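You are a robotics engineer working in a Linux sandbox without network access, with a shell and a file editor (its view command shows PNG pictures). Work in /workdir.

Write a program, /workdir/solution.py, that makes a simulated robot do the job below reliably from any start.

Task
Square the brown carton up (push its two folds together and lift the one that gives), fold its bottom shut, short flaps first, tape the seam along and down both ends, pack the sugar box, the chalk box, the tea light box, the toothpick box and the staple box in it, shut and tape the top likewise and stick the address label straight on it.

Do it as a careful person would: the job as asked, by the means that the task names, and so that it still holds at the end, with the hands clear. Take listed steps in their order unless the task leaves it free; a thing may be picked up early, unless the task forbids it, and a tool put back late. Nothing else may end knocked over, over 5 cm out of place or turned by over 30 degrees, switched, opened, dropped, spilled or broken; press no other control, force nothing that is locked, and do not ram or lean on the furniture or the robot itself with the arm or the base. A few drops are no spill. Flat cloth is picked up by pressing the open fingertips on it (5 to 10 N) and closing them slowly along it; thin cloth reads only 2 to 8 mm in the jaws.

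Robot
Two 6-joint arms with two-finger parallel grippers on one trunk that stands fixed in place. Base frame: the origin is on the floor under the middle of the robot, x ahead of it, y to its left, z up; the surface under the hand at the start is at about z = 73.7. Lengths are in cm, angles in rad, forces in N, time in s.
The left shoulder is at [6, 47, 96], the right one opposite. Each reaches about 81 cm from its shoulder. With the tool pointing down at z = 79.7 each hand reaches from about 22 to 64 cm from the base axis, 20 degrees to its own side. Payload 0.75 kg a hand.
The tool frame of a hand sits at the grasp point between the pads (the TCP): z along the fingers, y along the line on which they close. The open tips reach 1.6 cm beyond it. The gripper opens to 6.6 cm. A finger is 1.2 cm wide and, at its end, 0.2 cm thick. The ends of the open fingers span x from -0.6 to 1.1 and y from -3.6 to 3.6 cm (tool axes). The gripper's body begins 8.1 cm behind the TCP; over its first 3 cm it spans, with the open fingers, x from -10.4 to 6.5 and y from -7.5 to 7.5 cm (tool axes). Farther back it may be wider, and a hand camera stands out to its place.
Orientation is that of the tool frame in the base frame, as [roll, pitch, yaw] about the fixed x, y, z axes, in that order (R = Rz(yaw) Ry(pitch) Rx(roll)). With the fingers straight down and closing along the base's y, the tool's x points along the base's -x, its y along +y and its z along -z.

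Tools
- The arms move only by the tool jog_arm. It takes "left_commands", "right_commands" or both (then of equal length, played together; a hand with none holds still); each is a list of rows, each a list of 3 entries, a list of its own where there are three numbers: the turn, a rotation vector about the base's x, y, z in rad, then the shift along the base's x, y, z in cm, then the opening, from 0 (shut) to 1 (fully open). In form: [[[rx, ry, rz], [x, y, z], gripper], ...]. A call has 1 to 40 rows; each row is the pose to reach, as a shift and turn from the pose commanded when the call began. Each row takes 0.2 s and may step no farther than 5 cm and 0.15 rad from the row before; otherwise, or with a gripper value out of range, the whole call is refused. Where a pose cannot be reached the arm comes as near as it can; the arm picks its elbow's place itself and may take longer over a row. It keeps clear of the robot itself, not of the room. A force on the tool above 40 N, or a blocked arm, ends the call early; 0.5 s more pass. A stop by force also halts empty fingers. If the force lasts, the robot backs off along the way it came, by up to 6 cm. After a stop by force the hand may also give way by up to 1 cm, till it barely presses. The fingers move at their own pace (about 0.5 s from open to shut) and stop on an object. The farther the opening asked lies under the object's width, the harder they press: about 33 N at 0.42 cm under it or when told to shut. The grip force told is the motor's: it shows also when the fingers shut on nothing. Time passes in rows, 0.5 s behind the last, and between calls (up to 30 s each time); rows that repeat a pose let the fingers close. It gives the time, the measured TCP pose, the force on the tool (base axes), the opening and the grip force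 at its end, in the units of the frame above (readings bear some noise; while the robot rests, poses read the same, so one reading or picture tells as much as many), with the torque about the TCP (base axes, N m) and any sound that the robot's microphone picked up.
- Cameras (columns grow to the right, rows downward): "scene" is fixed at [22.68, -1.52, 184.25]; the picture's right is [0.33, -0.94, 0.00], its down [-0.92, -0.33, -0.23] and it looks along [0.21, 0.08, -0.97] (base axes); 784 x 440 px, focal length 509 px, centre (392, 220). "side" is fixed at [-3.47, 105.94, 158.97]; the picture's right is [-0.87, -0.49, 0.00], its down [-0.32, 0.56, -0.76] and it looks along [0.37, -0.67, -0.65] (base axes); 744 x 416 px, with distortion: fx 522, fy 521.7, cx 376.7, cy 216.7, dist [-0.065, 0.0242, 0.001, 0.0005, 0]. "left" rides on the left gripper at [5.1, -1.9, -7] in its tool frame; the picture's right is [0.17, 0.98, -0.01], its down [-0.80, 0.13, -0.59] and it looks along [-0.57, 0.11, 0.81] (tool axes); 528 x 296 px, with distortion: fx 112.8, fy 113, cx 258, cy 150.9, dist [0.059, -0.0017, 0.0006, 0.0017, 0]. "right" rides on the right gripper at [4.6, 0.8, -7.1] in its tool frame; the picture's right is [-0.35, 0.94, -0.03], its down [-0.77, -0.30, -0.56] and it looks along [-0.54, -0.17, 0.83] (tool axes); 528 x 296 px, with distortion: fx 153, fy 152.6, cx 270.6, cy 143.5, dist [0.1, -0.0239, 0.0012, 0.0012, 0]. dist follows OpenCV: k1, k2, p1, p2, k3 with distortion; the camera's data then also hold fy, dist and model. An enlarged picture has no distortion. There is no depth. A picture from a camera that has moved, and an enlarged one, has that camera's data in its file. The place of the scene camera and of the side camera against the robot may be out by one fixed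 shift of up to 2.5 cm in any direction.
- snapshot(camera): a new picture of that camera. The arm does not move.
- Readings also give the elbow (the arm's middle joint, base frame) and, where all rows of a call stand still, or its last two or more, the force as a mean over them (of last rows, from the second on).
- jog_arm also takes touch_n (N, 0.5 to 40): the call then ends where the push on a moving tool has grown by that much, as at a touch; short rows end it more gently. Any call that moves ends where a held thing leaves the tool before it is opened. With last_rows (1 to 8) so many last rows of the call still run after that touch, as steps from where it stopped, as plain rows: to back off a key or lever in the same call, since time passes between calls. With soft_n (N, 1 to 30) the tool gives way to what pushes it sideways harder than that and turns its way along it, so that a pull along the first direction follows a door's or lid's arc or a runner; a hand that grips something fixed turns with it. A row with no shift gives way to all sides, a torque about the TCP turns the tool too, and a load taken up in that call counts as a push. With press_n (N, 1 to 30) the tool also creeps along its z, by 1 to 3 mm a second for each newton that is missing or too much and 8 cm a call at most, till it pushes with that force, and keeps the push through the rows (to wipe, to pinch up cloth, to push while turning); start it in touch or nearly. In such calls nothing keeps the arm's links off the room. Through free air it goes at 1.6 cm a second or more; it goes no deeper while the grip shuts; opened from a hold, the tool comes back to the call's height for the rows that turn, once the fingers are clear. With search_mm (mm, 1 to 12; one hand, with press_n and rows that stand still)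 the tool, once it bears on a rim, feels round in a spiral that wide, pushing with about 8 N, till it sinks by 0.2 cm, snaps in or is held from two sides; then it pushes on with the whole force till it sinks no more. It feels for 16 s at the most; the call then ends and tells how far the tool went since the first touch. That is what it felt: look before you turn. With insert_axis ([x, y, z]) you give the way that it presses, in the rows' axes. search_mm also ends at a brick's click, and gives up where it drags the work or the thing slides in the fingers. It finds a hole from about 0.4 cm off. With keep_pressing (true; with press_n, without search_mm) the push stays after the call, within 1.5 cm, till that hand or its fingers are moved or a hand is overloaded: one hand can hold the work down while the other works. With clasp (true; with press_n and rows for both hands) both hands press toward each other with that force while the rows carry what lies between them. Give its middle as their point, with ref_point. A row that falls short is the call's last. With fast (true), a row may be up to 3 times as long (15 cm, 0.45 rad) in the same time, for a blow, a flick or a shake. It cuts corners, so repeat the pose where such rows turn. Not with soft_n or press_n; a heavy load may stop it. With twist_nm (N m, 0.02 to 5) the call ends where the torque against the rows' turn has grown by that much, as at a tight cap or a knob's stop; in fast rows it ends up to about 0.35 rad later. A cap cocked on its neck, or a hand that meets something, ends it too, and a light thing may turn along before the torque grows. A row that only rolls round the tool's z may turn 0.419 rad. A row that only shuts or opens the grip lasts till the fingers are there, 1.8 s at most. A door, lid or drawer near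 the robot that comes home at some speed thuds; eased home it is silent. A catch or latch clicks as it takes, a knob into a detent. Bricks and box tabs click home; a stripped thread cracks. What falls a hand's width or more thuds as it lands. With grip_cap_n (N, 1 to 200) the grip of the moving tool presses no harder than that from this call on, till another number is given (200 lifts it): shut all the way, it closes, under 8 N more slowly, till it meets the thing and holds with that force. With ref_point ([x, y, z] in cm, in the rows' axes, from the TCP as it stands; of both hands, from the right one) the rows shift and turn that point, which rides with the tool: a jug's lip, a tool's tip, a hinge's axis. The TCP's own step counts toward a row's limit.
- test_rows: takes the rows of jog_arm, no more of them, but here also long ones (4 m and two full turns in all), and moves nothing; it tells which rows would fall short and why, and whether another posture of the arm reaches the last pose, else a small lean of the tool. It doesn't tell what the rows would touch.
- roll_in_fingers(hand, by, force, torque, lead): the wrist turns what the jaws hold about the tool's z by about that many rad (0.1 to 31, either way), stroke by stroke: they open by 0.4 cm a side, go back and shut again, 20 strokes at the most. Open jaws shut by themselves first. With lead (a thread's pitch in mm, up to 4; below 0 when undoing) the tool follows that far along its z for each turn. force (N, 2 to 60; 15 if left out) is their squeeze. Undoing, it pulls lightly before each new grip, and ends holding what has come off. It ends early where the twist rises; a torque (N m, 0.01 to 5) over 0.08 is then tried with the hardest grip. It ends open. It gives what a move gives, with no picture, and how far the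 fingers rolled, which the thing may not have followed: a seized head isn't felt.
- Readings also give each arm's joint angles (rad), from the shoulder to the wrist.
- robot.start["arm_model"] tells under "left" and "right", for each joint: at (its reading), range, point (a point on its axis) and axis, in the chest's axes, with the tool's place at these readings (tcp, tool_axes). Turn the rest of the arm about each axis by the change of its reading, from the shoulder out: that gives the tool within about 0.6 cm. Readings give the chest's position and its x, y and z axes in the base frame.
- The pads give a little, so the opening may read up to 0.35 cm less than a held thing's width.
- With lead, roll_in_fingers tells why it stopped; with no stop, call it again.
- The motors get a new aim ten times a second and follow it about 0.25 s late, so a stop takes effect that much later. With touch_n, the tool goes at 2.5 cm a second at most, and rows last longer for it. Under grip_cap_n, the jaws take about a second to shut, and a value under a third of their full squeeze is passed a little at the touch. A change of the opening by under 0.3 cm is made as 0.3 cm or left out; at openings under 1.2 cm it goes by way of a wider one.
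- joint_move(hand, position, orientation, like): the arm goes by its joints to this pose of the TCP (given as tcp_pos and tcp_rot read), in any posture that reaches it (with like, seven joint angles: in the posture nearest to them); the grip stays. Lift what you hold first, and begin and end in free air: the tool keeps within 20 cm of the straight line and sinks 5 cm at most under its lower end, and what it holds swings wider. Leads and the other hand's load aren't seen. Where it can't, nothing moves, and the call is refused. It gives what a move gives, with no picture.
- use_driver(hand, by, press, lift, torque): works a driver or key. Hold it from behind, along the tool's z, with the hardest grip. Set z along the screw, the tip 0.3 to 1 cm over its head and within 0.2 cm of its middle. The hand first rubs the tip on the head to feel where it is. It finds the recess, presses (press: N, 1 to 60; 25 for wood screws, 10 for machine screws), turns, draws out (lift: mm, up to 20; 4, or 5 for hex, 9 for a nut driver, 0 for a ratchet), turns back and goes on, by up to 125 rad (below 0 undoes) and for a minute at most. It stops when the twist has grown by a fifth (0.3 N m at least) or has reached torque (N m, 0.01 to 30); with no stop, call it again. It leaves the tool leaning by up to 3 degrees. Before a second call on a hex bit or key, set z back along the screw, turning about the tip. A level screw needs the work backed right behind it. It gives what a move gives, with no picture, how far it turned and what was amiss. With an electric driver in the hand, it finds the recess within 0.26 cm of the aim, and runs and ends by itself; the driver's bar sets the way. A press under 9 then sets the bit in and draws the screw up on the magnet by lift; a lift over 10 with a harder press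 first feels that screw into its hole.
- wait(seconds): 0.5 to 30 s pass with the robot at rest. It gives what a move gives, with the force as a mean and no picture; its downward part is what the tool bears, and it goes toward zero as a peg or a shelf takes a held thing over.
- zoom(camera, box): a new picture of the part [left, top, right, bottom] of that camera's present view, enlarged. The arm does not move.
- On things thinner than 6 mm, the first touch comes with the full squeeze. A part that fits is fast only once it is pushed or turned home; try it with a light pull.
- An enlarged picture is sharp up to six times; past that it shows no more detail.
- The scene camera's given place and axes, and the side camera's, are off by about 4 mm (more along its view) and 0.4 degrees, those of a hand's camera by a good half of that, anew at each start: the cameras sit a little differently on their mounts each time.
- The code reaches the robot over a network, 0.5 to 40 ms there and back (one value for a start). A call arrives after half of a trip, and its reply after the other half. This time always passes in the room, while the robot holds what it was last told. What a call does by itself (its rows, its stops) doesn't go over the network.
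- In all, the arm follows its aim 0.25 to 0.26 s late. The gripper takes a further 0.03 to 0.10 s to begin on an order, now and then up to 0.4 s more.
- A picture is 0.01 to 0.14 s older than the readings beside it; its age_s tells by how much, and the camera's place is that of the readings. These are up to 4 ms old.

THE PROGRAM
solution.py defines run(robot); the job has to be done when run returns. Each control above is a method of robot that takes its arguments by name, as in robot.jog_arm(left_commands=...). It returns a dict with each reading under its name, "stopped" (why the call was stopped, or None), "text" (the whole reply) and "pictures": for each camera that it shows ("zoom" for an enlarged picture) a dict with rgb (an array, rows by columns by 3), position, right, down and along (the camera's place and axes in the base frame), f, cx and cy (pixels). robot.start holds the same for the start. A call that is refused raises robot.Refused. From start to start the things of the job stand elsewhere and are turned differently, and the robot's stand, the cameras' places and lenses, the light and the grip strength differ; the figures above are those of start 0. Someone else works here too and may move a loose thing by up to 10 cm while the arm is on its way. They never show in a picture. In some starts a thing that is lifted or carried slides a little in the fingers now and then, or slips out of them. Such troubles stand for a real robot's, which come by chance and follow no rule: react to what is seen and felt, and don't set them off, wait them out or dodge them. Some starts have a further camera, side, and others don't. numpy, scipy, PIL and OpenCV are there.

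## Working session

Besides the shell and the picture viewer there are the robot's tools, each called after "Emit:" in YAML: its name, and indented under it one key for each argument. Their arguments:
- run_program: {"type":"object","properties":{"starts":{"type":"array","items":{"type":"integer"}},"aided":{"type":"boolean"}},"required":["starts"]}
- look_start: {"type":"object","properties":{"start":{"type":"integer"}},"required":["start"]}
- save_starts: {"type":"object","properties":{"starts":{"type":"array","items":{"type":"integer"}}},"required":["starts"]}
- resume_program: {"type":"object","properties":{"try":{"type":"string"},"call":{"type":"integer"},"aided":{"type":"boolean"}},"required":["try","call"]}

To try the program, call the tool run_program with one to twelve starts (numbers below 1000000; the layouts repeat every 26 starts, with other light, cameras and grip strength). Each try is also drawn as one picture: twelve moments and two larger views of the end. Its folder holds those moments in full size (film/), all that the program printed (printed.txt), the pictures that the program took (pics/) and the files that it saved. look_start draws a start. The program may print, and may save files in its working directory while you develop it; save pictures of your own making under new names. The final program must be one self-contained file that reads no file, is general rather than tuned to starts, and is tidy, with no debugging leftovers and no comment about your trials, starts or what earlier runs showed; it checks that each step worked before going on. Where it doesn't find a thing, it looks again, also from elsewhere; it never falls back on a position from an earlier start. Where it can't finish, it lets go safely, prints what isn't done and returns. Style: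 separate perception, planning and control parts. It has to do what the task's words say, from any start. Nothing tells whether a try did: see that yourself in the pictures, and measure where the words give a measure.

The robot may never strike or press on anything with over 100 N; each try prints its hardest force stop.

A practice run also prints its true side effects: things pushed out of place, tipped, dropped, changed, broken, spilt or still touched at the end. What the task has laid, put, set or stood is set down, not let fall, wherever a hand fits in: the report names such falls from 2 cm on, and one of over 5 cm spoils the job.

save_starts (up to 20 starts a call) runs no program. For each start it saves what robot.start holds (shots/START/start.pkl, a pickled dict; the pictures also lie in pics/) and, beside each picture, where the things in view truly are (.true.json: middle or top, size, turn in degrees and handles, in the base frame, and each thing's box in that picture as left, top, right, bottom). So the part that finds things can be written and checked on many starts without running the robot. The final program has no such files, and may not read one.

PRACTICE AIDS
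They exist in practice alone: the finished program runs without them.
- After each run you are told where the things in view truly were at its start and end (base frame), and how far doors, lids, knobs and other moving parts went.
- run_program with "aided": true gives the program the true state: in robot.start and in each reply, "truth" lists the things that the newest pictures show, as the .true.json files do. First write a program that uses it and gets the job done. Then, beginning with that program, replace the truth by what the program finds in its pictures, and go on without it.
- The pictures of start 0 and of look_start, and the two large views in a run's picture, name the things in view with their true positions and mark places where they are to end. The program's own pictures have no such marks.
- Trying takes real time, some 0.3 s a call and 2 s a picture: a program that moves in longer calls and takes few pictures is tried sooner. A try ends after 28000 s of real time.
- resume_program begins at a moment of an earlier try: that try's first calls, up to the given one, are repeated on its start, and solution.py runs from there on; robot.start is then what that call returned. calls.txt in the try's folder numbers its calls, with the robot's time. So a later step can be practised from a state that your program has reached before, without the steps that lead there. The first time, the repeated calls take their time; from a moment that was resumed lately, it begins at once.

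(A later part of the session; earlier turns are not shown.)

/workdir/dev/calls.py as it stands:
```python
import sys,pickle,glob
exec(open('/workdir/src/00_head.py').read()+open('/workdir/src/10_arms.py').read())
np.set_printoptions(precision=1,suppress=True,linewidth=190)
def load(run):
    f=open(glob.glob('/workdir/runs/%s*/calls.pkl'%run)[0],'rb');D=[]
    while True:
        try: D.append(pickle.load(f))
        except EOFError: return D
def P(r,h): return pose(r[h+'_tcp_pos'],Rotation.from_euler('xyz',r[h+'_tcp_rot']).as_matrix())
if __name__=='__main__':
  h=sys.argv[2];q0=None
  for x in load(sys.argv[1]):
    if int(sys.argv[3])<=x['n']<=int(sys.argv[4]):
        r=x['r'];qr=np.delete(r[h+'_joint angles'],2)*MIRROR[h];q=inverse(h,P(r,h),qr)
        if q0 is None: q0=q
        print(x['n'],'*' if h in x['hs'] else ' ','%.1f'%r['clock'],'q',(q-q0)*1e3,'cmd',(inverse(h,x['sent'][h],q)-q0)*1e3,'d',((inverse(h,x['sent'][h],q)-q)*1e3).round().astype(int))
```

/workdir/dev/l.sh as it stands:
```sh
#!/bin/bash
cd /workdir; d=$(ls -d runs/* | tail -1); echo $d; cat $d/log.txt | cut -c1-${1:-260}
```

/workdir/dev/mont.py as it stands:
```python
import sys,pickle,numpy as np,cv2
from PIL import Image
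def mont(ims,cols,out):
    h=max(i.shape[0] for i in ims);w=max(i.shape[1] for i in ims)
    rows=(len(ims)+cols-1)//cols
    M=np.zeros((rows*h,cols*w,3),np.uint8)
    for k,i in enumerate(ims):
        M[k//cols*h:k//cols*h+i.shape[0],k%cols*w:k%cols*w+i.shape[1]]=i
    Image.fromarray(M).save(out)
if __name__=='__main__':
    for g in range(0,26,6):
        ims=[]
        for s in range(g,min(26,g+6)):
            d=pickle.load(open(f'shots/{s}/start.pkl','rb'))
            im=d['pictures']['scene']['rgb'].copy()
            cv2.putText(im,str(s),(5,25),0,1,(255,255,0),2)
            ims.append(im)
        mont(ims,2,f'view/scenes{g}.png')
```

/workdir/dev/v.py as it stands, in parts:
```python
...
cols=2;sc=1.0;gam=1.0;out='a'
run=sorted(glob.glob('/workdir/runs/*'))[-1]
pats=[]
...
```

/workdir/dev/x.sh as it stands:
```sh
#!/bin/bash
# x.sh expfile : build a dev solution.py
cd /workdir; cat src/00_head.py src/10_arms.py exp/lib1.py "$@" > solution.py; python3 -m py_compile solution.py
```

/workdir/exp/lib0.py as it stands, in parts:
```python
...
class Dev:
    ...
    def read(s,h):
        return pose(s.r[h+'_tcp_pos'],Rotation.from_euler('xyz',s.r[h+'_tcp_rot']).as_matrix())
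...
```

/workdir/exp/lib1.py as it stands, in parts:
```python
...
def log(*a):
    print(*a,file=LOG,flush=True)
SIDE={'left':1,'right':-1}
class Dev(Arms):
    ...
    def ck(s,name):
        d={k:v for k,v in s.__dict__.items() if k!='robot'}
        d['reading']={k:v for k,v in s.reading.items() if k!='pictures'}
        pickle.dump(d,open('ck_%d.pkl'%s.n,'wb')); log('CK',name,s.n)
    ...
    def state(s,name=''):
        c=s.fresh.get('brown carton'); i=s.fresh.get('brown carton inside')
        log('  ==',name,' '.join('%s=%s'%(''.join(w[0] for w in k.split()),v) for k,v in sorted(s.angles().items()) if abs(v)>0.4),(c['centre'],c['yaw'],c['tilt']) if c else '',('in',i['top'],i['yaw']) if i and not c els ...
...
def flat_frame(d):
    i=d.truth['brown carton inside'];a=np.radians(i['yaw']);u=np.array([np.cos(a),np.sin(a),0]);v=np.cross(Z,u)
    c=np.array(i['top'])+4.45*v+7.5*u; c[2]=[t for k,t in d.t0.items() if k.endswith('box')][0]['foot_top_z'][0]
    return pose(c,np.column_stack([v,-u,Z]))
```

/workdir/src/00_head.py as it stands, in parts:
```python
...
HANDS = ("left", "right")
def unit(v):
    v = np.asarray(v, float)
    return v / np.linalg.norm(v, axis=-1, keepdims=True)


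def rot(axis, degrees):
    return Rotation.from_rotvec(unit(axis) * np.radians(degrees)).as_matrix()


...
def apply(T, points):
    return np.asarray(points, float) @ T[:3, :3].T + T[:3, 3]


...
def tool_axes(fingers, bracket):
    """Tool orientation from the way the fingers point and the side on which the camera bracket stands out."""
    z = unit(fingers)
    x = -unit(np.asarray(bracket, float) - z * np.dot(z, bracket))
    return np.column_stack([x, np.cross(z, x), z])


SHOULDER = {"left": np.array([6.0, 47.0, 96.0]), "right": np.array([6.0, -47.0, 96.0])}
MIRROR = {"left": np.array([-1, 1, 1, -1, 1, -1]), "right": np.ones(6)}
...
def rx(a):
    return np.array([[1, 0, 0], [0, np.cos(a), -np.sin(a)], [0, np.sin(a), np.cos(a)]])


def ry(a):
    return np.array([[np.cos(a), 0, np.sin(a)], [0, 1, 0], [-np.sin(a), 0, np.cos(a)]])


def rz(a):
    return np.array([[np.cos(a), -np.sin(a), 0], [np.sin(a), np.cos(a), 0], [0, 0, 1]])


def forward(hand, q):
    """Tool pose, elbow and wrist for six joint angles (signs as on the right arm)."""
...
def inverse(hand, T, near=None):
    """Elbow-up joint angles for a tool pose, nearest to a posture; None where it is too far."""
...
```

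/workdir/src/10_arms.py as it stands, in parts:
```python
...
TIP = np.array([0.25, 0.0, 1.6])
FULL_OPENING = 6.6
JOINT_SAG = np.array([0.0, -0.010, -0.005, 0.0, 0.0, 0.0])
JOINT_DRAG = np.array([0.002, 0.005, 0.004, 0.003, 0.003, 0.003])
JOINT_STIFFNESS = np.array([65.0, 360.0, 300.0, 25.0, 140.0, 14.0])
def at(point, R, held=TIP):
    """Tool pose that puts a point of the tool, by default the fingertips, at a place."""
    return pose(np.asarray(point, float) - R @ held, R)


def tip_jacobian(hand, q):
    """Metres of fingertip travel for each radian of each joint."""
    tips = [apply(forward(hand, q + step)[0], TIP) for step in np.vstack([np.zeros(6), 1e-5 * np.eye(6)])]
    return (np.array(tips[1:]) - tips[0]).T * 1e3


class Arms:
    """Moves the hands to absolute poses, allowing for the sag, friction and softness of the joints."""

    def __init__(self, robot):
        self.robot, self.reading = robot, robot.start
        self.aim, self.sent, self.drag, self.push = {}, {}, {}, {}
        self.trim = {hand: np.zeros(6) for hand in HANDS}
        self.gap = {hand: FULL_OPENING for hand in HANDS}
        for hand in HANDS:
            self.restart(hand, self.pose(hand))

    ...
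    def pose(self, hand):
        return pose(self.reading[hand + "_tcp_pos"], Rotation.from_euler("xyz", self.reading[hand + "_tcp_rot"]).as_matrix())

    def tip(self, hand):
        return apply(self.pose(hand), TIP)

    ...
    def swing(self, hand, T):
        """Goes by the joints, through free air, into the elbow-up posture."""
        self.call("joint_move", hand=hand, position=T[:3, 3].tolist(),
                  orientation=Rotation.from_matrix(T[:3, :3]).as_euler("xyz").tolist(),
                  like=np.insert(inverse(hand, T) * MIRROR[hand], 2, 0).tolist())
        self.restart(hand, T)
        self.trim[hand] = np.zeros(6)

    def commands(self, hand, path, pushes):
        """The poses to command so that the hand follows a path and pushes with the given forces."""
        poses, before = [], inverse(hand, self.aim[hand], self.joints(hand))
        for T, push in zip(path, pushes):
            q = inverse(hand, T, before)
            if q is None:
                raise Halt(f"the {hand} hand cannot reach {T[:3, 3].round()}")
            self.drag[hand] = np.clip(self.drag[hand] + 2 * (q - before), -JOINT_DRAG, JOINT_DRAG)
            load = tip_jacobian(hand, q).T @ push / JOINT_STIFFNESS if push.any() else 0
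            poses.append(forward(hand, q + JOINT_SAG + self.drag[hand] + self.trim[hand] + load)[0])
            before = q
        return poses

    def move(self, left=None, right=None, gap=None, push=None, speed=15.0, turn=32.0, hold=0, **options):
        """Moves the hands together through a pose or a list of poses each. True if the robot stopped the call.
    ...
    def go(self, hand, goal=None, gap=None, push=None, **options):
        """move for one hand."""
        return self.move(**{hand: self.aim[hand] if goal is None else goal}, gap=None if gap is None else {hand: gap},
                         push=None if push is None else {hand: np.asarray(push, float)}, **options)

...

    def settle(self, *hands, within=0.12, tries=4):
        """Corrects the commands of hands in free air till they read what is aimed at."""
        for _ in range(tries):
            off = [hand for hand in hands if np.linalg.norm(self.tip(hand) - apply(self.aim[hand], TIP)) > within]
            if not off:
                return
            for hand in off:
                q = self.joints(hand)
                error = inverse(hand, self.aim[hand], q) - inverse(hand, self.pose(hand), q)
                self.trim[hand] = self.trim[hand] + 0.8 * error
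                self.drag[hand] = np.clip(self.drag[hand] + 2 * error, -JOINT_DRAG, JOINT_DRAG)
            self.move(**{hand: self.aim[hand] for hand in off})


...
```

Emit:
resume_program:
  try: "017_start8"
  call: 32
  aided: true

```text
start 8: the program ran to its end; ended at 66 s after 26 calls; force stops 0; side effects: none; picture: runs/018_start8/film.png
truly, at the start (base frame, cm): brown carton middle [35.6, 12.9, 73.4], turned -95.0 degrees; sugar box middle [36.2, 35.0, 75.0], turned 71.0 degrees; brown carton inside top [31.1, 13.2, 81.0], turned -95.0 degrees; chalk box middle [64.1, 14.6, 74.3], turned -6.0 degrees; tea light box middle [54.4, 24.1, 74.9], turned -22.0 degrees; toothpick box middle [67.4, 27.3, 74.9], turned 80.0 degrees; staple box middle [48.9, 48.4, 74.5], turned 83.0 degrees; address label middle [35.0, -40.8, 80.7], turned -79.0 degrees; brown carton back bottom flap middle [25.5, -1.4, 74.3], turned to 0.0 degrees (shut 90.0, open 0.0); brown carton back wall middle [34.4, -2.1, 74.3], turned to 178.0 degrees (shut 90.0, open 0.0); brown carton front bottom flap middle [26.7, 13.6, 73.4], turned to 0.0 degrees (shut 90.0, open 0.0); brown carton back top flap middle [43.3, -2.8, 74.3], turned to 0.0 degrees (shut 90.0, open 0.0); brown carton left bottom flap middle [27.3, 16.5, 74.0], turned to 0.0 degrees (shut 90.0, open 0.0); brown carton left wall middle [35.8, 15.9, 74.0], turned to 2.0 degrees (shut 90.0, open 0.0); brown carton front top flap middle [44.4, 12.2, 73.4], turned to 0.0 degrees (shut 90.0, open 0.0); brown carton left top flap middle [44.3, 15.2, 74.0], turned to 0.0 degrees (shut 90.0, open 0.0)
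truly, at the end (base frame, cm): brown carton middle [34.7, 9.1, 73.4], turned -92.0 degrees; sugar box middle [36.2, 35.0, 75.0], turned 71.0 degrees; brown carton inside top [30.2, 9.2, 81.0], turned -92.0 degrees; chalk box middle [64.1, 14.6, 74.3], turned -6.0 degrees; tea light box middle [54.4, 24.1, 74.9], turned -22.0 degrees; toothpick box middle [67.4, 27.3, 74.9], turned 80.0 degrees; staple box middle [48.9, 48.4, 74.5], turned 83.0 degrees; address label middle [35.0, -40.8, 80.7], turned -79.0 degrees; brown carton back wall middle [34.3, -5.5, 77.2], turned to 166.7 degrees (shut 90.0, open 0.0); brown carton back bottom flap middle [25.4, -5.2, 77.2], turned to 0.1 degrees (shut 90.0, open 0.0); brown carton back top flap middle [43.1, -5.7, 77.2], turned to -0.0 degrees (shut 90.0, open 0.0); brown carton left wall middle [34.8, 12.4, 75.5], turned to 13.3 degrees (shut 90.0, open 0.0); brown carton front bottom flap middle [25.8, 9.4, 73.4], turned to 0.9 degrees (shut 90.0, open 0.0); brown carton left bottom flap middle [26.3, 12.6, 75.5], turned to 0.0 degrees (shut 90.0, open 0.0); brown carton front top flap middle [43.6, 8.9, 73.4], turned to 0.8 degrees (shut 90.0, open 0.0); brown carton left top flap middle [43.3, 12.1, 75.5], turned to 0.0 degrees (shut 90.0, open 0.0)
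truly, parts that move: brown carton back bottom flap turns from 90 (shut) to 0 (open) degrees: 0 at the start, 0 to 0.1 on the way, 0.1 at the end; brown carton back wall turns from 90 (shut) to 0 (open) degrees: 178 at the start, 124.1 to 178 on the way, 166.7 at the end; brown carton front bottom flap turns from 90 (shut) to 0 (open) degrees: 0 at the start, 0 to 0.9 on the way, 0.9 at the end; brown carton back top flap turns from 90 (shut) to 0 (open) degrees: 0 at the start, 0 to 0 on the way, -0 at the end; brown carton left bottom flap turns from 90 (shut) to 0 (open) degrees: 0 at the start, 0 to 0 on the way, 0 at the end; brown carton left wall turns from 90 (shut) to 0 (open) degrees: 2 at the start, 2 to 55.9 on the way, 13.3 at the end; brown carton front top flap turns from 90 (shut) to 0 (open) degrees: 0 at the start, 0 to 0.8 on the way, 0.8 at the end; brown carton left top flap turns from 90 (shut) to 0 (open) degrees: 0 at the start, 0 to 0 on the way, 0 at the end
```

```bash
cd /workdir && dev/l.sh; dev/v.py c=4 s=0.7 g=0.6 'v*'
```

```text
runs/018_start8
#33 l [35.5 23.  73.6] e [0.05 0.01 0.06] 0.6 F [0 8 0] o 0.0
#33 r [ 31.7 -12.2  73.8] e [-0.06 -0.03 -0.03] 0.5 F [-5 -9  3] o 0.0
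  ==  bw=178.0 lw=2.0 rw=2.0 ([35.6, 12.8, 73.4], -94.0, 0) 
#34 l [35.7 22.8 73.7] e [ 0.27 -0.1   0.17] 2.0 F [ 2 20  1] o 0.0
#34 r [ 31.7 -12.3  73.9] e [-0.14 -0.15 -0.99] 2.1 F [  2 -15  -5] o 0.0
  ==  bw=177.4 lw=2.6 rw=2.6 ([35.7, 12.6, 73.4], -95.0, 0) 
#35 l [35.9 22.2 73.7] e [0.61 0.3  0.18] 2.4 F [-1 22  2] o 0.0
#35 r [ 31.7 -12.2  78. ] e [-0.11 -0.04 -0.87] 2.0 F [  1 -16   0] o 0.0
  ==  bw=160.8 lw=19.2 rw=19.2 ([35.8, 12.0, 73.5], -96.0, 1) 
#36 l [35.8 21.4 73.6] e [0.5  0.44 0.11] 1.7 F [-3 11  1] o 0.0
#36 r [ 31.7 -12.4  79.7] e [-0.14 -0.24 -1.11] 1.6 F [-1 -7 -2] o 0.0
  ==  bw=154.2 lw=25.8 rw=25.8 ([35.7, 11.2, 73.4], -96.0, 0) 
#37 l [35.5 19.4 73.7] e [0.49 0.8  0.14] 1.4 F [-2  9  0] o 0.0
#37 r [ 32.1 -12.5  83. ] e [ 0.28 -0.32 -0.92] 1.3 F [ 0 -7 -1] o 0.0
  ==  bw=139.0 lw=41.1 rw=41.0 ([35.5, 9.1, 73.5], -95.0, 0) 
#38 l [35.5 16.5 73.5] e [ 0.72  1.07 -0.07] 1.4 F [-3 10  1] o 0.0
#38 r [ 32.3 -12.5  85.6] e [ 0.48 -0.33 -0.66] 1.1 F [ 0 -5  2] o 0.0
  ==  bw=124.1 lw=55.9 rw=55.9 ([35.5, 6.1, 73.4], -95.0, 0) 
  == 60 bw=124.1 lw=55.9 rw=55.9 ([35.5, 6.1, 73.4], -95.0, 0) 
CK 60 39
#40 l [35.  18.8 75.1] e [-0.    0.28 -0.43] 0.6 F [ 4 -1 -5] o 0.0
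#41 l [36.9 43.1 93.6] e [-0.29 -0.26  0.05] 0.5 F [ 0  0 -3] o 0.0
#42 r [32.  -8.6 87.2] e [-0.12 -0.05 -0.62] 0.8 F [-2 -4  0] o 0.0
#43 r [32.6 -4.8 87.3] e [ 0.12 -0.16 -0.97] 1.3 F [-4 -3  0] o 0.0
  == th90 bw=166.7 fb=0.9 ft=0.8 lw=13.3 rw=13.3 ([34.7, 9.1, 73.4], -92.0, 0) 
CK th 44
#45 r [33.  -1.1 86.7] e [ 0.24 -0.25 -1.04] 1.4 F [-3 -4  0] o 0.0
#46 r [33.4  2.4 85.3] e [ 0.3  -0.42 -1.03] 1.5 F [-3 -5  0] o 0.0
  == th120 bw=166.7 fb=0.9 lw=13.3 rw=13.3 ([34.7, 9.1, 73.4], -92.0, 0) 
CK th 47
#48 r [33.6  5.6 82.8] e [ 0.23 -0.29 -1.08] 1.3 F [-3 -5  1] o 0.0
#49 r [33.8  8.  79.8] e [ 0.16 -0.25 -0.94] 1.1 F [-3 -5  1] o 0.0
  == th150 bw=166.7 fb=0.9 ft=0.8 lw=13.3 ([34.7, 9.1, 73.4], -92.0, 0) 
CK th 50
#51 r [33.6  5.4 81.9] e [ 0.18 -0.46 -2.02] 2.2 F [ 4  7 -3] o 0.0
#52 r [33.3  2.4 84.3] e [ 0.19 -0.36 -1.99] 2.1 F [ 3  6 -2] o 0.0
  == th120 bw=166.7 fb=0.9 lw=13.3 rw=13.3 ([34.7, 9.1, 73.4], -92.0, 0) 
CK th 53
#54 r [32.9 -0.5 85.7] e [ 0.09 -0.34 -1.9 ] 2.1 F [ 5  6 -1] o 0.0
#55 r [32.6 -3.7 86.6] e [ 0.   -0.29 -1.6 ] 1.9 F [ 4  5 -1] o 0.0
  == th95 bw=166.7 fb=0.9 lw=13.3 rw=13.3 ([34.7, 9.1, 73.4], -92.0, 0) 
CK th 56
#57 r [32.7 -3.4 89.9] e [ 0.16 -0.07 -1.37] 1.6 F [ 0  2 -4] o 0.0
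  == free bw=166.7 fb=0.9 lw=13.3 rw=13.3 ([34.7, 9.1, 73.4], -92.0, 0) 
CK free 58
/workdir/runs/018_start8 7
```

View /workdir/view/a.png

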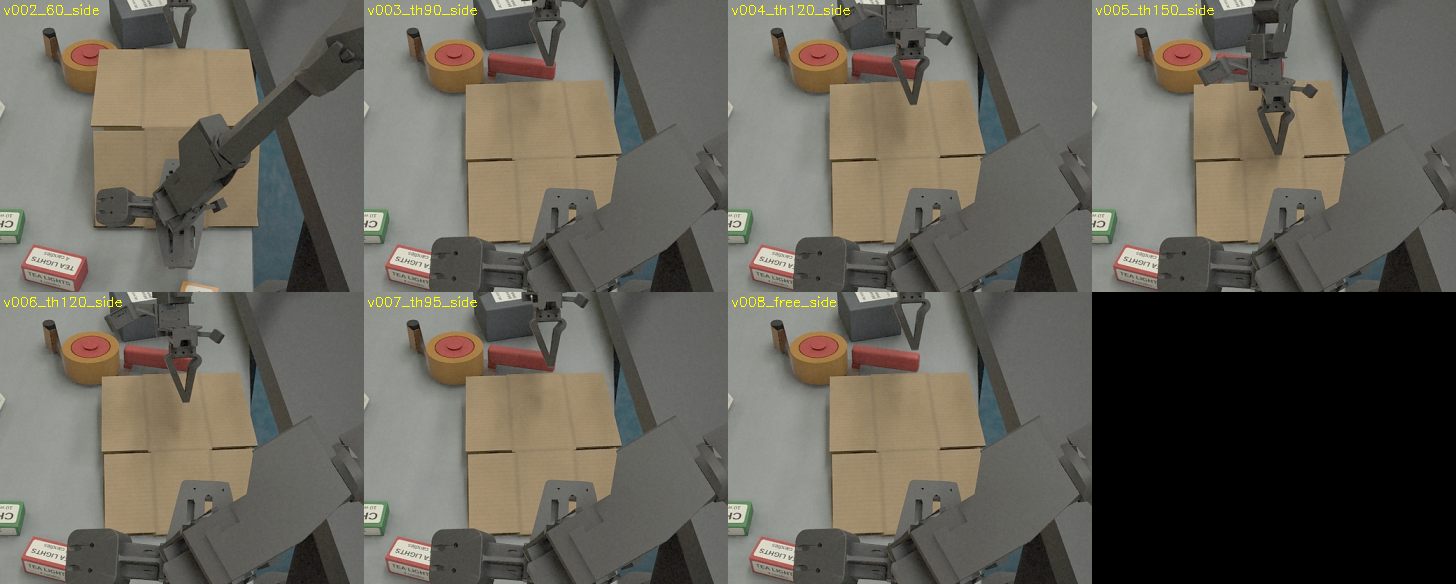

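```bash
cd /workdir && cat > dev/fitf.py <<'E'
from calls import *
np.set_printoptions(precision=2)
def G(h,q):
    T,e,w=forward(h,q);S=SHOULDER[h];ax=rz(q[0])@Y
    pts=[((S+e)/2,0.8),((e+w)/2,0.7),(apply(T,[-1,0,-12]),1.0)]
    R3=rz(q[0])@ry(q[1]+q[2]-np.pi/2)
    t=lambda o,a,ps:sum(np.cross(p-o,-Z*m*0.0981)@a for p,m in ps)
    return np.array([0,t(S,ax,pts),t(e,ax,pts[1:]),t(w,R3[:,0],pts[2:]),t(w,(R3@rx(q[3]))[:,1],pts[2:]),t(w,T[:3,2],pts[2:])])
sets={}
for run in ('014_start8','014_start3'):
    D=pickle.load(open('/workdir/runs/%s/data.pkl'%run,'rb'))[:18]
    for h in HANDS:
        o=[]
        for x in D:
            r=x['r'];q=inverse(h,P(r,h),np.delete(r[h+'_joint angles'],2)*MIRROR[h]);qc=inverse(h,x['cmd'][h],q);qp=inverse(h,x['prev'][h],q)
            o.append((qc-q,np.where(abs(qc-qp)>0.015,np.sign(qc-qp),np.nan),G(h,q)))
        sets[run+h]=o
for k,o in sets.items():
    E,S,Gs=map(np.array,zip(*o));print(k)
    for j in range(6):
        m=np.isfinite(S[:,j]);A=np.c_[Gs[m,j],S[m,j],S[m,j]*abs(Gs[m,j])*(j in(1,2))]
        c=np.linalg.lstsq(A,E[m,j]*1e3,rcond=None)[0];print('  j',j,c,'res %.1f'%np.std(A@c-E[m,j]*1e3),'G',Gs[:,j].min().round(1),Gs[:,j].max().round(1))
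for x in load('018'):
    if x['n']>=43 and 'right' in x['hs']:
        h='right';r=x['r'];q=inverse(h,P(r,h),np.delete(r[h+'_joint angles'],2)*MIRROR[h])
        print(x['n'],((inverse(h,x['sent'][h],q)-q)*1e3).round().astype(int),(x['drag'][h]*1e3).round().astype(int),G(h,q)[1:3],q[4].round(2))
E
cd dev && python3 fitf.py
```

```text
014_start8left
  j 0 [0.   2.97 0.  ] res 3.5 G 0.0 0.0
  j 1 [-2.75  8.49  0.26] res 3.7 G 2.2 9.3
  j 2 [-1.56 28.68 -5.67] res 6.4 G 2.1 4.3
  j 3 [-9.98  3.99  0.  ] res 3.2 G -0.3 0.6
  j 4 [-0.11  1.93  0.  ] res 5.3 G -0.6 0.5
  j 5 [-52.09   2.13   0.  ] res 3.3 G -0.1 0.0
014_start8right
  j 0 [0.   2.84 0.  ] res 4.3 G 0.0 0.0
  j 1 [-2.74 -3.91  2.67] res 3.6 G 3.4 8.6
  j 2 [ -1.8  -15.82   5.77] res 5.7 G 3.0 4.3
  j 3 [-16.02   1.98   0.  ] res 4.8 G -0.6 0.3
  j 4 [-1.87  2.81  0.  ] res 3.8 G -0.4 0.4
  j 5 [-22.89   1.69   0.  ] res 6.4 G -0.0 0.1
014_start3left
  j 0 [0.   2.64 0.  ] res 2.7 G 0.0 0.0
  j 1 [-2.64  5.58  0.96] res 3.8 G 2.2 9.2
  j 2 [-1.91 16.1  -1.89] res 5.4 G 2.1 4.3
  j 3 [-8.74  2.81  0.  ] res 3.0 G -0.3 0.6
  j 4 [-3.34  2.52  0.  ] res 4.0 G -0.6 0.5
  j 5 [-15.16   3.75   0.  ] res 4.7 G -0.1 0.0
014_start3right
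  j 0 [0.   2.12 0.  ] res 3.2 G 0.0 0.0
  j 1 [-2.88  0.44  1.96] res 2.5 G 3.4 8.6
  j 2 [-2.27 27.06 -4.9 ] res 2.7 G 3.0 4.3
  j 3 [-7.78  1.73  0.  ] res 3.5 G -0.6 0.3
  j 4 [-2.38  4.16  0.  ] res 2.9 G -0.4 0.4
  j 5 [-12.26   1.08   0.  ] res 5.1 G -0.0 0.1
43 [ 5 -2  3  5  4  2] [ 2  5 -4 -3  3  3] [7.02 3.73] 0.68
45 [ 2 -1  2 11  8 -8] [ 2  5 -4 -3  3  3] [7.64 3.83] 0.69
46 [ 4  0  0 14  3 -6] [ 2  5 -4 -3  3  3] [8.24 3.89] 0.71
48 [ 4 -5  2 10 -3 -9] [ 2  5 -4 -3 -1  3] [8.8  3.91] 0.7
49 [  2   0  -6  19   6 -14] [ 2  5 -4 -3 -3  3] [9.21 3.91] 0.68
51 [  0 -33  14  20  -1  -5] [-2 -5  4  3  3 -3] [8.83 3.88] 0.71
52 [ -1 -31  13  13   2  -4] [-2 -5  4  3  2 -3] [8.29 3.85] 0.7
54 [ -2 -28  11  11  -1  -5] [-2 -5  4  3 -3 -3] [7.78 3.8 ] 0.7
55 [ -1 -22   8  10   0  -5] [-2 -5  4  3 -3 -3] [7.25 3.73] 0.68
57 [  1 -28   1  11   2  -4] [-2 -5 -4 -3  3  3] [7.18 3.91] 0.76
```

```bash
cd /workdir && python3 - <<'E'
p='src/10_arms.py';s=open(p).read()
a=s.index('JOINT_SAG');b=s.index('def at(')
s=s[:a]+'''JOINT_STIFFNESS = np.array([72.0, 360.0, 400.0, 100.0, 150.0, 60.0])  # N m / rad
JOINT_SAG = np.array([0.0, 2.75, 1.9, 10.0, 2.5, 15.0]) * 1e-3  # rad / N m of the arm's own weight
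JOINT_DRAG = np.array([2.5, 1.5, 2.0, 2.5, 3.0, 2.0]) * 1e-3  # rad
JOINT_DRAG_UNDER_LOAD = np.array([0.0, 1.6, 1.6, 0.0, 0.0, 0.0]) * 1e-3  # rad / N m


'''+s[b:]
a=s.index('def tip_jacobian');b=s.index('class Arms')
s=s[:a]+'''def joint_offsets(hand, q, push, burden):
    """How far each joint's command has to lead to bear the arm, a burden and a push, and its friction band."""
    T, elbow, wrist = forward(hand, q)
    shoulder, forearm = SHOULDER[hand], rz(q[0]) @ ry(q[1] + q[2] - np.pi / 2)
    axes = np.array([Z, forearm[:, 1], forearm[:, 1], forearm[:, 0], (forearm @ rx(q[3]))[:, 1], T[:3, 2]])
    pivots = np.array([shoulder, shoulder, elbow, wrist, wrist, wrist])

    def torques(point, force, last=5):
        return np.sum(np.cross(point - pivots, force) * axes, axis=1) / 100 * (np.arange(6) <= last)

    own = (torques((shoulder + elbow) / 2, 7.8 * Z, 1) + torques((elbow + wrist) / 2, 6.9 * Z, 2)
           + torques(apply(T, [-1, 0, -12]), 9.8 * Z))
    extra = torques(apply(T, TIP), push) + torques(apply(T, burden[1]), burden[0] * Z)
    return JOINT_SAG * own + extra / JOINT_STIFFNESS, JOINT_DRAG + JOINT_DRAG_UNDER_LOAD * np.abs(own + extra)


'''+s[b:]
s=s.replace('''            self.drag[hand] = np.clip(self.drag[hand] + 2 * (q - before), -JOINT_DRAG, JOINT_DRAG)
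            load = tip_jacobian(hand, q).T @ push / JOINT_STIFFNESS if push.any() else 0
            poses.append(forward(hand, q + JOINT_SAG + self.drag[hand] + self.trim[hand] + load)[0])
''','''            lead, band = joint_offsets(hand, q, push, self.burden[hand])
            self.drag[hand] = np.clip(self.drag[hand] + 2 * (q - before), -band, band)
            poses.append(forward(hand, q + lead + self.drag[hand] + self.trim[hand])[0])
''')
s=s.replace('''        self.gap = {hand: FULL''','''        self.burden = {hand: (0.0, TIP) for hand in HANDS}
        self.gap = {hand: FULL''')
s=s.replace('''                self.drag[hand] = np.clip(self.drag[hand] + 2 * error, -JOINT_DRAG, JOINT_DRAG)
''','')
s=s.replace("within=0.12, tries=4","within=0.2, tries=3")
open(p,'w').write(s)
E
cat > exp/sq.py <<'E'
cs=lambda th:np.cos(np.radians(th)); sn=lambda th:np.sin(np.radians(th))
def waist(d,h,cm):
    S=SHOULDER[h]; a=-SIDE[h]*cm/(d.tip(h)[0]-S[0])
    return pose(S,rz(a))@pose(-S)@d.aim[h]
def touch_folds(d,zl=0.2,zr=0.78):
    F=d.v['F']=flat_frame(d); Fy=F[:3,1]
    H=lambda h,y,z,t=30:F@at([0.9,y,z],rot(X,-SIDE[h]*t)@tool_axes(-Z,X))
    for h in ('right','left'): d.swing(h,H(h,SIDE[h]*19,10))
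    d.move(**{h:H(h,SIDE[h]*19,0.9) for h in HANDS},gap={h:0 for h in HANDS},hold=1)
    z0={}
    for _ in range(8):
        todo=[h for h in HANDS if h not in z0]
        if not todo: break
        d.move(**{h:pose(-0.35*Z)@d.aim[h] for h in todo})
        for h in todo:
            if d.reading[h+'_force'][2]>7: z0[h]=d.tip(h)[2]
    log('z0',{h:z-F[2,3] for h,z in z0.items()})
    want={'left':z0['left']+zl,'right':z0['right']+zr}
    d.move(**{h:H(h,SIDE[h]*19,want[h]-F[2,3]-0.35) for h in HANDS},speed=2)
    for _ in range(10):
        e={h:z-d.tip(h)[2] for h,z in want.items() if z-d.tip(h)[2]>0.05}
        if not e: break
        d.move(**{h:pose(Z*max(0.1,0.7*v))@d.aim[h] for h,v in e.items()})
    d.move(**{h:waist(d,h,1.9) for h in HANDS},speed=2)
    log('heights',{h:d.tip(h)[2]-z0[h] for h in HANDS})
    d.v['A']={h:at(d.tip(h),H(h,0,0)[:3,:3]) for h in HANDS}
def folds(d,th,be):
    F=d.v['F'];A=d.v['A'];Fy=F[:3,1];o={}
    for h,(y,z) in (('left',(21*cs(be)-21,21*sn(be))),('right',(15-15*cs(th-be),15*sn(th-be)-0.52))):
        o[h]=at(apply(A[h],TIP)+Fy*y+Z*z,rot(F[:3,0],-SIDE[h]*np.clip(3.5*z-3,0,45))@A[h][:3,:3])
    return o
def squeeze(d,ths,f,beta,speed=4):
    P=[folds(d,th,beta(th)) for th in ths]; u=unit(apply(P[-1]['right'],TIP)-apply(P[-1]['left'],TIP))
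    d.move(**{h:[p[h] for p in P] for h in HANDS},push={'left':u*f,'right':-u*f},speed=speed); d.state('%d'%ths[-1])
E
cat > exp/e14.py <<'E'
def run(robot):
    d=Dev(robot); touch_folds(d); d.ck('touch'); F=d.v['F']
    beta=lambda th:max(0,(th-25)*0.6)
    see=lambda n:d.see(n,apply(F,[0,0,12]),50,('side',))
    squeeze(d,[2],6,beta); squeeze(d,[6],18,beta); squeeze(d,[14,22],18,beta,3); squeeze(d,[30],4,beta)
    squeeze(d,[40,50,60],2,beta); see('60')
    squeeze(d,[70,80,90],1,beta); see('90'); d.ck('90')
    squeeze(d,[100,110,120],1,beta); see('120'); d.ck('120')
    squeeze(d,[130,140,150],1,beta); see('150'); d.ck('150')
    beta=lambda th:15+(th-100)*1.2
    squeeze(d,[140,130,120],0.5,beta); see('120')
    squeeze(d,[110,100],0,beta); see('100')
    d.move(**{h:pose(F[:3,1]*SIDE[h]*6)@d.aim[h] for h in HANDS},speed=3,hold=3); see('free'); d.ck('free')
E
dev/x.sh exp/sq.py exp/e14.py
```

```text
(no output)
```

Emit:
run_program:
  starts: [8]
  aided: true

```text
start 8: the program ran to its end; ended at 41 s after 31 calls; force stops 0; side effects: none; picture: runs/019_start8/film.png
truly, at the start (base frame, cm): brown carton middle [35.6, 12.9, 73.4], turned -95.0 degrees; sugar box middle [36.2, 35.0, 75.0], turned 71.0 degrees; brown carton inside top [31.1, 13.2, 81.0], turned -95.0 degrees; chalk box middle [64.1, 14.6, 74.3], turned -6.0 degrees; tea light box middle [54.4, 24.1, 74.9], turned -22.0 degrees; toothpick box middle [67.4, 27.3, 74.9], turned 80.0 degrees; staple box middle [48.9, 48.4, 74.5], turned 83.0 degrees; address label middle [35.0, -40.8, 80.7], turned -79.0 degrees; brown carton back bottom flap middle [25.5, -1.4, 74.3], turned to 0.0 degrees (shut 90.0, open 0.0); brown carton back wall middle [34.4, -2.1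, 74.3], turned to 178.0 degrees (shut 90.0, open 0.0); brown carton front bottom flap middle [26.7, 13.6, 73.4], turned to 0.0 degrees (shut 90.0, open 0.0); brown carton back top flap middle [43.3, -2.8, 74.3], turned to 0.0 degrees (shut 90.0, open 0.0); brown carton left bottom flap middle [27.3, 16.5, 74.0], turned to 0.0 degrees (shut 90.0, open 0.0); brown carton left wall middle [35.8, 15.9, 74.0], turned to 2.0 degrees (shut 90.0, open 0.0); brown carton front top flap middle [44.4, 12.2, 73.4], turned to 0.0 degrees (shut 90.0, open 0.0); brown carton left top flap middle [44.3, 15.2, 74.0], turned to 0.0 degrees (shut 90.0, open 0.0)
truly, at the end (base frame, cm): brown carton middle [35.1, 13.4, 73.4], turned -96.0 degrees; sugar box middle [36.2, 35.0, 75.0], turned 71.0 degrees; brown carton inside top [30.7, 13.9, 81.0], turned -96.0 degrees; chalk box middle [64.1, 14.6, 74.3], turned -6.0 degrees; tea light box middle [54.4, 24.1, 74.9], turned -22.0 degrees; toothpick box middle [67.4, 27.3, 74.9], turned 80.0 degrees; staple box middle [48.9, 48.4, 74.5], turned 83.0 degrees; address label middle [35.0, -40.8, 80.7], turned -79.0 degrees; brown carton left wall middle [35.4, 16.4, 74.0], turned to 2.0 degrees (shut 90.0, open 0.0); brown carton right wall middle [33.3, -4.5, 73.6], turned to 2.0 degrees (shut 90.0, open 0.0); brown carton back wall middle [33.6, -1.5, 74.3], turned to 178.0 degrees (shut 90.0, open 0.0); brown carton left top flap middle [43.9, 15.6, 74.0], turned to 0.0 degrees (shut 90.0, open 0.0); brown carton back top flap middle [42.5, -2.4, 74.3], turned to 0.0 degrees (shut 90.0, open 0.0); brown carton left bottom flap middle [27.0, 17.3, 74.0], turned to 0.0 degrees (shut 90.0, open 0.0); brown carton back bottom flap middle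 [24.8, -0.6, 74.3], turned to 0.0 degrees (shut 90.0, open 0.0); brown carton front top flap middle [44.0, 12.5, 73.4], turned to 0.0 degrees (shut 90.0, open 0.0)
truly, parts that move: brown carton back bottom flap turns from 90 (shut) to 0 (open) degrees: 0 at the start, 0 to 0 on the way, 0 at the end; brown carton back wall turns from 90 (shut) to 0 (open) degrees: 178 at the start, 178 to 178 on the way, 178 at the end; brown carton front bottom flap turns from 90 (shut) to 0 (open) degrees: 0 at the start, 0 to 0 on the way, 0 at the end; brown carton back top flap turns from 90 (shut) to 0 (open) degrees: 0 at the start, 0 to 0 on the way, 0 at the end; brown carton left bottom flap turns from 90 (shut) to 0 (open) degrees: 0 at the start, 0 to 0 on the way, 0 at the end; brown carton left wall turns from 90 (shut) to 0 (open) degrees: 2 at the start, 2 to 2 on the way, 2 at the end; brown carton front top flap turns from 90 (shut) to 0 (open) degrees: 0 at the start, 0 to 0 on the way, 0 at the end; brown carton left top flap turns from 90 (shut) to 0 (open) degrees: 0 at the start, 0 to 0 on the way, 0 at the end
```

```bash
cd /workdir && dev/l.sh; dev/v.py c=4 s=0.7 g=0.6 'v*'
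```

```text
runs/019_start8
#3 l [37.4 24.4 74.1] e [-0.08  0.18  0.03] 0.2 F [-2  2  2] o 0.0
#3 r [ 34.1 -13.8  74.4] e [-0.05 -0.11  0.32] 0.2 F [-2 -2  2] o 0.0
#4 l [37.4 24.3 73.8] e [-0.01  0.15  0.05] 0.1 F [-3  1  2] o 0.0
#4 r [ 34.1 -13.8  74. ] e [-0.   -0.09  0.2 ] 0.2 F [-3 -2  4] o 0.0
#5 l [37.4 24.3 73.5] e [0.01 0.06 0.07] 0.3 F [-3  1  3] o 0.0
#5 r [ 34.2 -13.7  73.6] e [ 0.05 -0.07  0.21] 0.1 F [-3 -3  2] o 0.0
#6 l [37.6 24.2 73.4] e [ 0.19 -0.03  0.38] 0.6 F [-3  2 10] o 0.0
#6 r [ 34.2 -13.7  73.3] e [ 0.07 -0.03  0.3 ] 0.2 F [-1 -1  2] o 0.0
#7 r [ 34.2 -13.7  73.1] e [ 0.04 -0.08  0.37] 0.3 F [-5 -7  8] o 0.0
z0 {'left': np.float64(0.22665558186253065), 'right': np.float64(-0.12558862650729452)}
#8 l [37.6 24.2 73.4] e [ 0.18 -0.03  0.14] 0.4 F [0 0 3] o 0.0
#8 r [ 34.3 -13.7  73.8] e [ 0.15 -0.03  0.25] 0.2 F [ 2  2 -5] o 0.0
#9 l [37.5 24.2 73.5] e [ 0.05 -0.01  0.04] 0.2 F [ 1 -1 -4] o 0.0
#9 r [ 34.2 -13.8  73.8] e [ 0.07 -0.09  0.2 ] 0.2 F [ 3  2 -3] o 0.0
#10 l [37.5 24.2 73.5] e [ 0.03 -0.02 -0.04] 0.3 F [ 1  0 -4] o 0.0
#11 l [37.6 24.1 73.7] e [ 0.15 -0.07  0.08] 0.3 F [ 3 -1 -4] o 0.0
#12 r [ 34.1 -13.8  73.9] e [ 0.   -0.11  0.15] 0.2 F [ 2  3 -4] o 0.0
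#13 l [36.5 22.8 73.8] e [0.54 0.47 0.2 ] 1.2 F [2 2 0] o 0.0
#13 r [ 32.3 -12.2  73.9] e [ 0.45 -0.4   0.16] 1.0 F [ 2 -2 -1] o 0.0
heights {'left': np.float64(0.4115347855667153), 'right': np.float64(0.7899430828713463)}
CK touch 13
#14 l [36.6 22.8 73.9] e [ 0.01 -0.05  0.06] 0.2 F [ 4  3 -5] o 0.0
#14 r [ 32.2 -12.3  73.8] e [-0.1  -0.05 -0.07] 0.2 F [ 3 -1 -5] o 0.0
  == 2 bw=178.0 lw=2.0 ([35.5, 12.7, 73.4], -95.0, 0) 
#15 l [35.6 21.6 74.1] e [-0.99 -1.17  0.24] 1.8 F [ 1  1 -4] o 0.0
#15 r [ 31.4 -11.8  74.8] e [-0.87  0.4  -0.08] 1.0 F [ 3  0 -4] o 0.0
  == 6 bw=178.0 lw=2.0 ([35.2, 13.2, 73.5], -96.0, 1) 
#16 l [34.4 20.1 74.2] e [-2.19 -2.66  0.38] 4.1 F [-1 -1 -3] o 0.0
#16 r [30.4 -9.4 79.4] e [-1.9   1.73  0.47] 3.1 F [ 2  2 -2] o 0.0
  == 22 bw=178.0 lw=2.0 ([35.1, 13.4, 73.4], -96.0, 0) 
#17 l [36.2 22.2 75.1] e [-0.32 -0.55  0.18] 1.2 F [ 3 -1 -4] o 0.0
#17 r [ 31.9 -10.2  80.3] e [-0.54  0.42  0.14] 0.7 F [ 4  2 -4] o 0.0
  == 30 bw=178.0 lw=2.0 ([35.1, 13.4, 73.4], -96.0, 0) 
#18 l [36.2 21.1 81.4] e [-0.18 -0.37  0.08] 0.7 F [ 3  0 -2] o 0.0
#18 r [32.4 -8.8 83.1] e [-0.1   0.14  0.32] 0.6 F [0 0 1] o 0.0
  == 60 bw=178.0 lw=2.0 ([35.1, 13.4, 73.4], -96.0, 0) 
  == 60 bw=178.0 lw=2.0 ([35.1, 13.4, 73.4], -96.0, 0) 
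#20 l [36.1 18.1 87. ] e [-0.02 -0.06 -0.02] 0.4 F [-3  1  2] o 0.0
#20 r [32.6 -6.6 85.1] e [-0.14  0.13  0.09] 0.3 F [-2 -2  1] o 0.0
  == 90 bw=178.0 lw=2.0 ([35.1, 13.4, 73.4], -96.0, 0) 
  == 90 bw=178.0 lw=2.0 ([35.1, 13.4, 73.4], -96.0, 0) 
CK 90 21
#22 l [35.5 13.2 91.4] e [-0.18 -0.04 -0.01] 0.3 F [ 1  0 -3] o 0.0
#22 r [33.  -4.  86.9] e [0.01 0.12 0.15] 0.3 F [-2 -2  1] o 0.0
  == 120 bw=178.0 lw=2.0 ([35.1, 13.4, 73.4], -96.0, 0) 
  == 120 bw=178.0 lw=2.0 ([35.1, 13.4, 73.4], -96.0, 0) 
CK 120 23
#24 l [35.1  7.2 94.2] e [-0.13 -0.12  0.11] 0.2 F [-1  1 -2] o 0.0
#24 r [33.1 -1.  88.1] e [-0.09  0.13  0.25] 0.2 F [-2 -3  2] o 0.0
  == 150 bw=178.0 lw=2.0 ([35.1, 13.4, 73.4], -96.0, 0) 
  == 150 bw=178.0 lw=2.0 ([35.1, 13.4, 73.4], -96.0, 0) 
CK 150 25
#26 l [36.1 18.2 87.2] e [-0.08  0.04  0.17] 0.3 F [1 0 2] o 0.0
#26 r [33.3  0.4 88.2] e [-0.03  0.01  0.07] 0.2 F [-2 -3  1] o 0.0
  == 120 bw=178.0 lw=2.0 ([35.1, 13.4, 73.4], -96.0, 0) 
  == 120 bw=178.0 lw=2.0 ([35.1, 13.4, 73.4], -96.0, 0) 
#28 l [36.6 22.2 79.5] e [0.13 0.1  0.21] 0.3 F [-1  1 -1] o 0.0
#28 r [33.6  1.4 88.4] e [ 0.19 -0.04  0.11] 0.1 F [-3 -3  2] o 0.0
  == 100 bw=178.0 lw=2.0 ([35.1, 13.4, 73.4], -96.0, 0) 
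  == 100 bw=178.0 lw=2.0 ([35.1, 13.4, 73.4], -96.0, 0) 
#30 l [37.  28.1 79.4] e [-0.   -0.    0.17] 0.2 F [ 2 -1 -4] o 0.0
#30 r [32.9 -4.5 88.3] e [-0.06  0.04 -0.03] 0.2 F [ 3  4 -5] o 0.0
  == free bw=178.0 lw=2.0 ([35.1, 13.4, 73.4], -96.0, 0) 
CK free 31
/workdir/runs/019_start8 7
```

View /workdir/view/a.png

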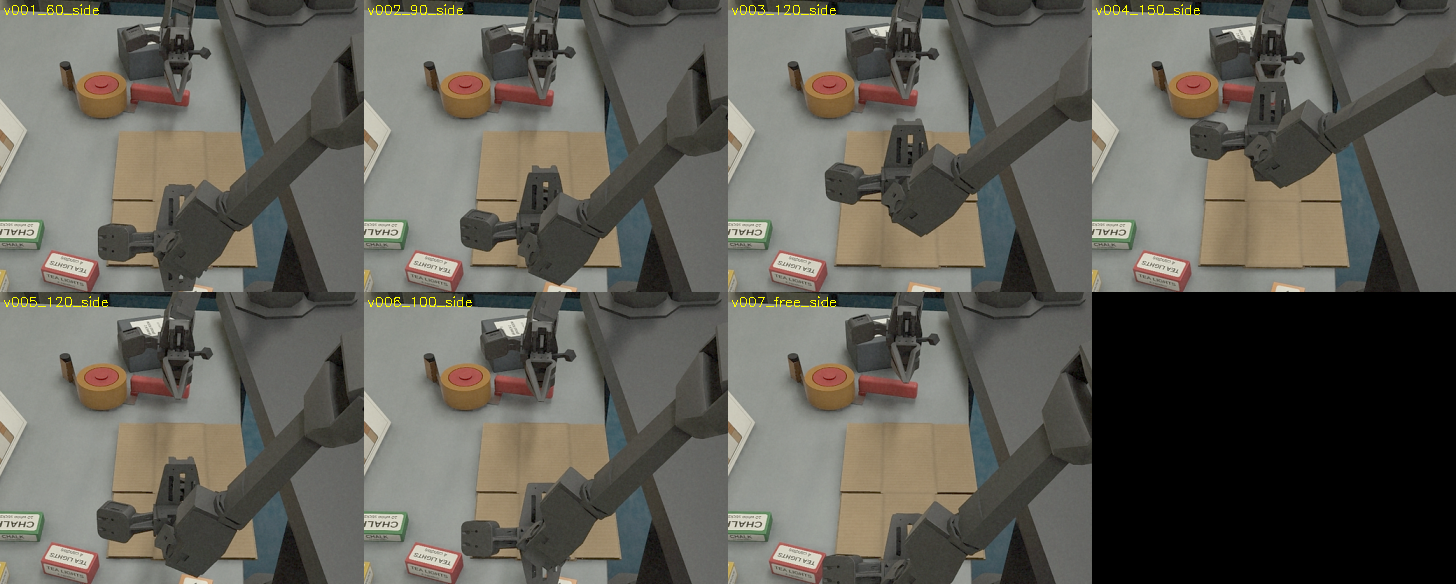

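```bash
cd /workdir && cat > exp/e15.py <<'E'
def run(robot):
    d=Dev(robot)
    C=d.cams['scene']
    for k,(h,gap) in enumerate((('left',6.6),('right',0))):
        p=np.array([42,SIDE[h]*22,100.]); v=unit(C['position']-p)
        z=unit(np.cross(np.cross(v,[0.2,-SIDE[h],0]),v))
        d.swing(h,pose(p+8*z,tool_axes(z,v))); d.go(h,gap=gap,hold=3)
        d.see('top',p,30,('scene',))
        d.go(h,pose(p+8*z,tool_axes(z,SIDE[h]*np.cross(v,z))))
        d.see('side',p,30,('scene',))
E
dev/x.sh exp/e15.py
```

```text
(no output)
```

Emit:
run_program:
  starts: [8]
  aided: true

```text
start 8: the program ran to its end; ended at 17 s after 10 calls; force stops 0; side effects: none; picture: runs/020_start8/film.png
truly, at the start (base frame, cm): brown carton middle [35.6, 12.9, 73.4], turned -95.0 degrees; sugar box middle [36.2, 35.0, 75.0], turned 71.0 degrees; brown carton inside top [31.1, 13.2, 81.0], turned -95.0 degrees; chalk box middle [64.1, 14.6, 74.3], turned -6.0 degrees; tea light box middle [54.4, 24.1, 74.9], turned -22.0 degrees; toothpick box middle [67.4, 27.3, 74.9], turned 80.0 degrees; staple box middle [48.9, 48.4, 74.5], turned 83.0 degrees; address label middle [35.0, -40.8, 80.7], turned -79.0 degrees; brown carton back bottom flap middle [25.5, -1.4, 74.3], turned to 0.0 degrees (shut 90.0, open 0.0); brown carton back wall middle [34.4, -2.1, 74.3], turned to 178.0 degrees (shut 90.0, open 0.0); brown carton front bottom flap middle [26.7, 13.6, 73.4], turned to 0.0 degrees (shut 90.0, open 0.0); brown carton back top flap middle [43.3, -2.8, 74.3], turned to 0.0 degrees (shut 90.0, open 0.0); brown carton left bottom flap middle [27.3, 16.5, 74.0], turned to 0.0 degrees (shut 90.0, open 0.0); brown carton left wall middle [35.8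, 15.9, 74.0], turned to 2.0 degrees (shut 90.0, open 0.0); brown carton front top flap middle [44.4, 12.2, 73.4], turned to 0.0 degrees (shut 90.0, open 0.0); brown carton left top flap middle [44.3, 15.2, 74.0], turned to 0.0 degrees (shut 90.0, open 0.0)
truly, at the end (base frame, cm): brown carton middle [35.6, 12.9, 73.4], turned -95.0 degrees; sugar box middle [36.2, 35.0, 75.0], turned 71.0 degrees; brown carton inside top [31.1, 13.2, 81.0], turned -95.0 degrees; chalk box middle [64.1, 14.6, 74.3], turned -6.0 degrees; tea light box middle [54.4, 24.1, 74.9], turned -22.0 degrees; toothpick box middle [67.4, 27.3, 74.9], turned 80.0 degrees; staple box middle [48.9, 48.4, 74.5], turned 83.0 degrees; address label middle [35.0, -40.8, 80.7], turned -79.0 degrees; red tape gun middle [44.7, -23.9, 76.1], turned -18.0 degrees; brown carton left top flap middle [44.3, 15.2, 74.0], turned to 0.0 degrees (shut 90.0, open 0.0); brown carton back top flap middle [43.3, -2.8, 74.3], turned to 0.0 degrees (shut 90.0, open 0.0); brown carton front top flap middle [44.4, 12.2, 73.4], turned to 0.0 degrees (shut 90.0, open 0.0); brown carton left wall middle [35.8, 15.9, 74.0], turned to 2.0 degrees (shut 90.0, open 0.0); brown carton back wall middle [34.4, -2.1, 74.3], turned to 178.0 degrees (shut 90.0, open 0.0); brown carton left bottom flap middle [27.3, 16.5, 74.0], turned to 0.0 degrees (shut 90.0, open 0.0); brown carton front bottom flap middle [26.7, 13.6, 73.4], turned to 0.0 degrees (shut 90.0, open 0.0)
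truly, parts that move: brown carton back bottom flap turns from 90 (shut) to 0 (open) degrees: 0 at the start, 0 to 0 on the way, 0 at the end; brown carton back wall turns from 90 (shut) to 0 (open) degrees: 178 at the start, 178 to 178 on the way, 178 at the end; brown carton front bottom flap turns from 90 (shut) to 0 (open) degrees: 0 at the start, 0 to 0 on the way, 0 at the end; brown carton back top flap turns from 90 (shut) to 0 (open) degrees: 0 at the start, 0 to 0 on the way, 0 at the end; brown carton left bottom flap turns from 90 (shut) to 0 (open) degrees: 0 at the start, 0 to 0 on the way, 0 at the end; brown carton left wall turns from 90 (shut) to 0 (open) degrees: 2 at the start, 2 to 2 on the way, 2 at the end; brown carton front top flap turns from 90 (shut) to 0 (open) degrees: 0 at the start, 0 to 0 on the way, 0 at the end; brown carton left top flap turns from 90 (shut) to 0 (open) degrees: 0 at the start, 0 to 0 on the way, 0 at the end
```

```bash
cd /workdir && cat > dev/grid.py <<'E'
from calls import *
from mont import mont
def proj(pic,P):
    d=np.asarray(P)-pic['position'];z=d@pic['along']
    return np.stack([pic['cx']+pic['f']*(d@pic['right'])/z,pic['cy']+pic['f']*(d@pic['down'])/z],-1)
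ims=[]
for i,f in enumerate(sorted(glob.glob(sorted(glob.glob('/workdir/runs/*'))[-1]+'/v*.pkl'))):
    pic,r,tr=pickle.load(open(f,'rb'));T=P(r,HANDS[i//2]);a=Y if i%2==0 else X
    g=np.stack(np.meshgrid(np.arange(-26,3,0.04),np.arange(-12.5,12.5,0.04)),-1)
    uv=proj(pic,apply(T,g[...,:1]*Z+g[...,1:]*a)).astype(np.float32)
    im=cv2.remap((255*(pic['rgb']/255.)**0.6).astype(np.uint8),uv[...,0],uv[...,1],cv2.INTER_LINEAR)
    for z in range(-25,3,5): cv2.line(im,(int((z+26)*25),0),(int((z+26)*25),625),(255,0,0),1);cv2.putText(im,str(z),(int((z+26)*25),12),0,.45,(255,255,0))
    for y in range(-10,11,5): cv2.line(im,(0,int((y+12.5)*25)),(725,int((y+12.5)*25)),(255,0,0),1);cv2.putText(im,str(y),(0,int((y+12.5)*25)),0,.45,(255,255,0))
    ims.append(im)
mont(ims,2,'/workdir/view/a.png')
E
cd dev; python3 grid.py
```

```text
(no output)
```

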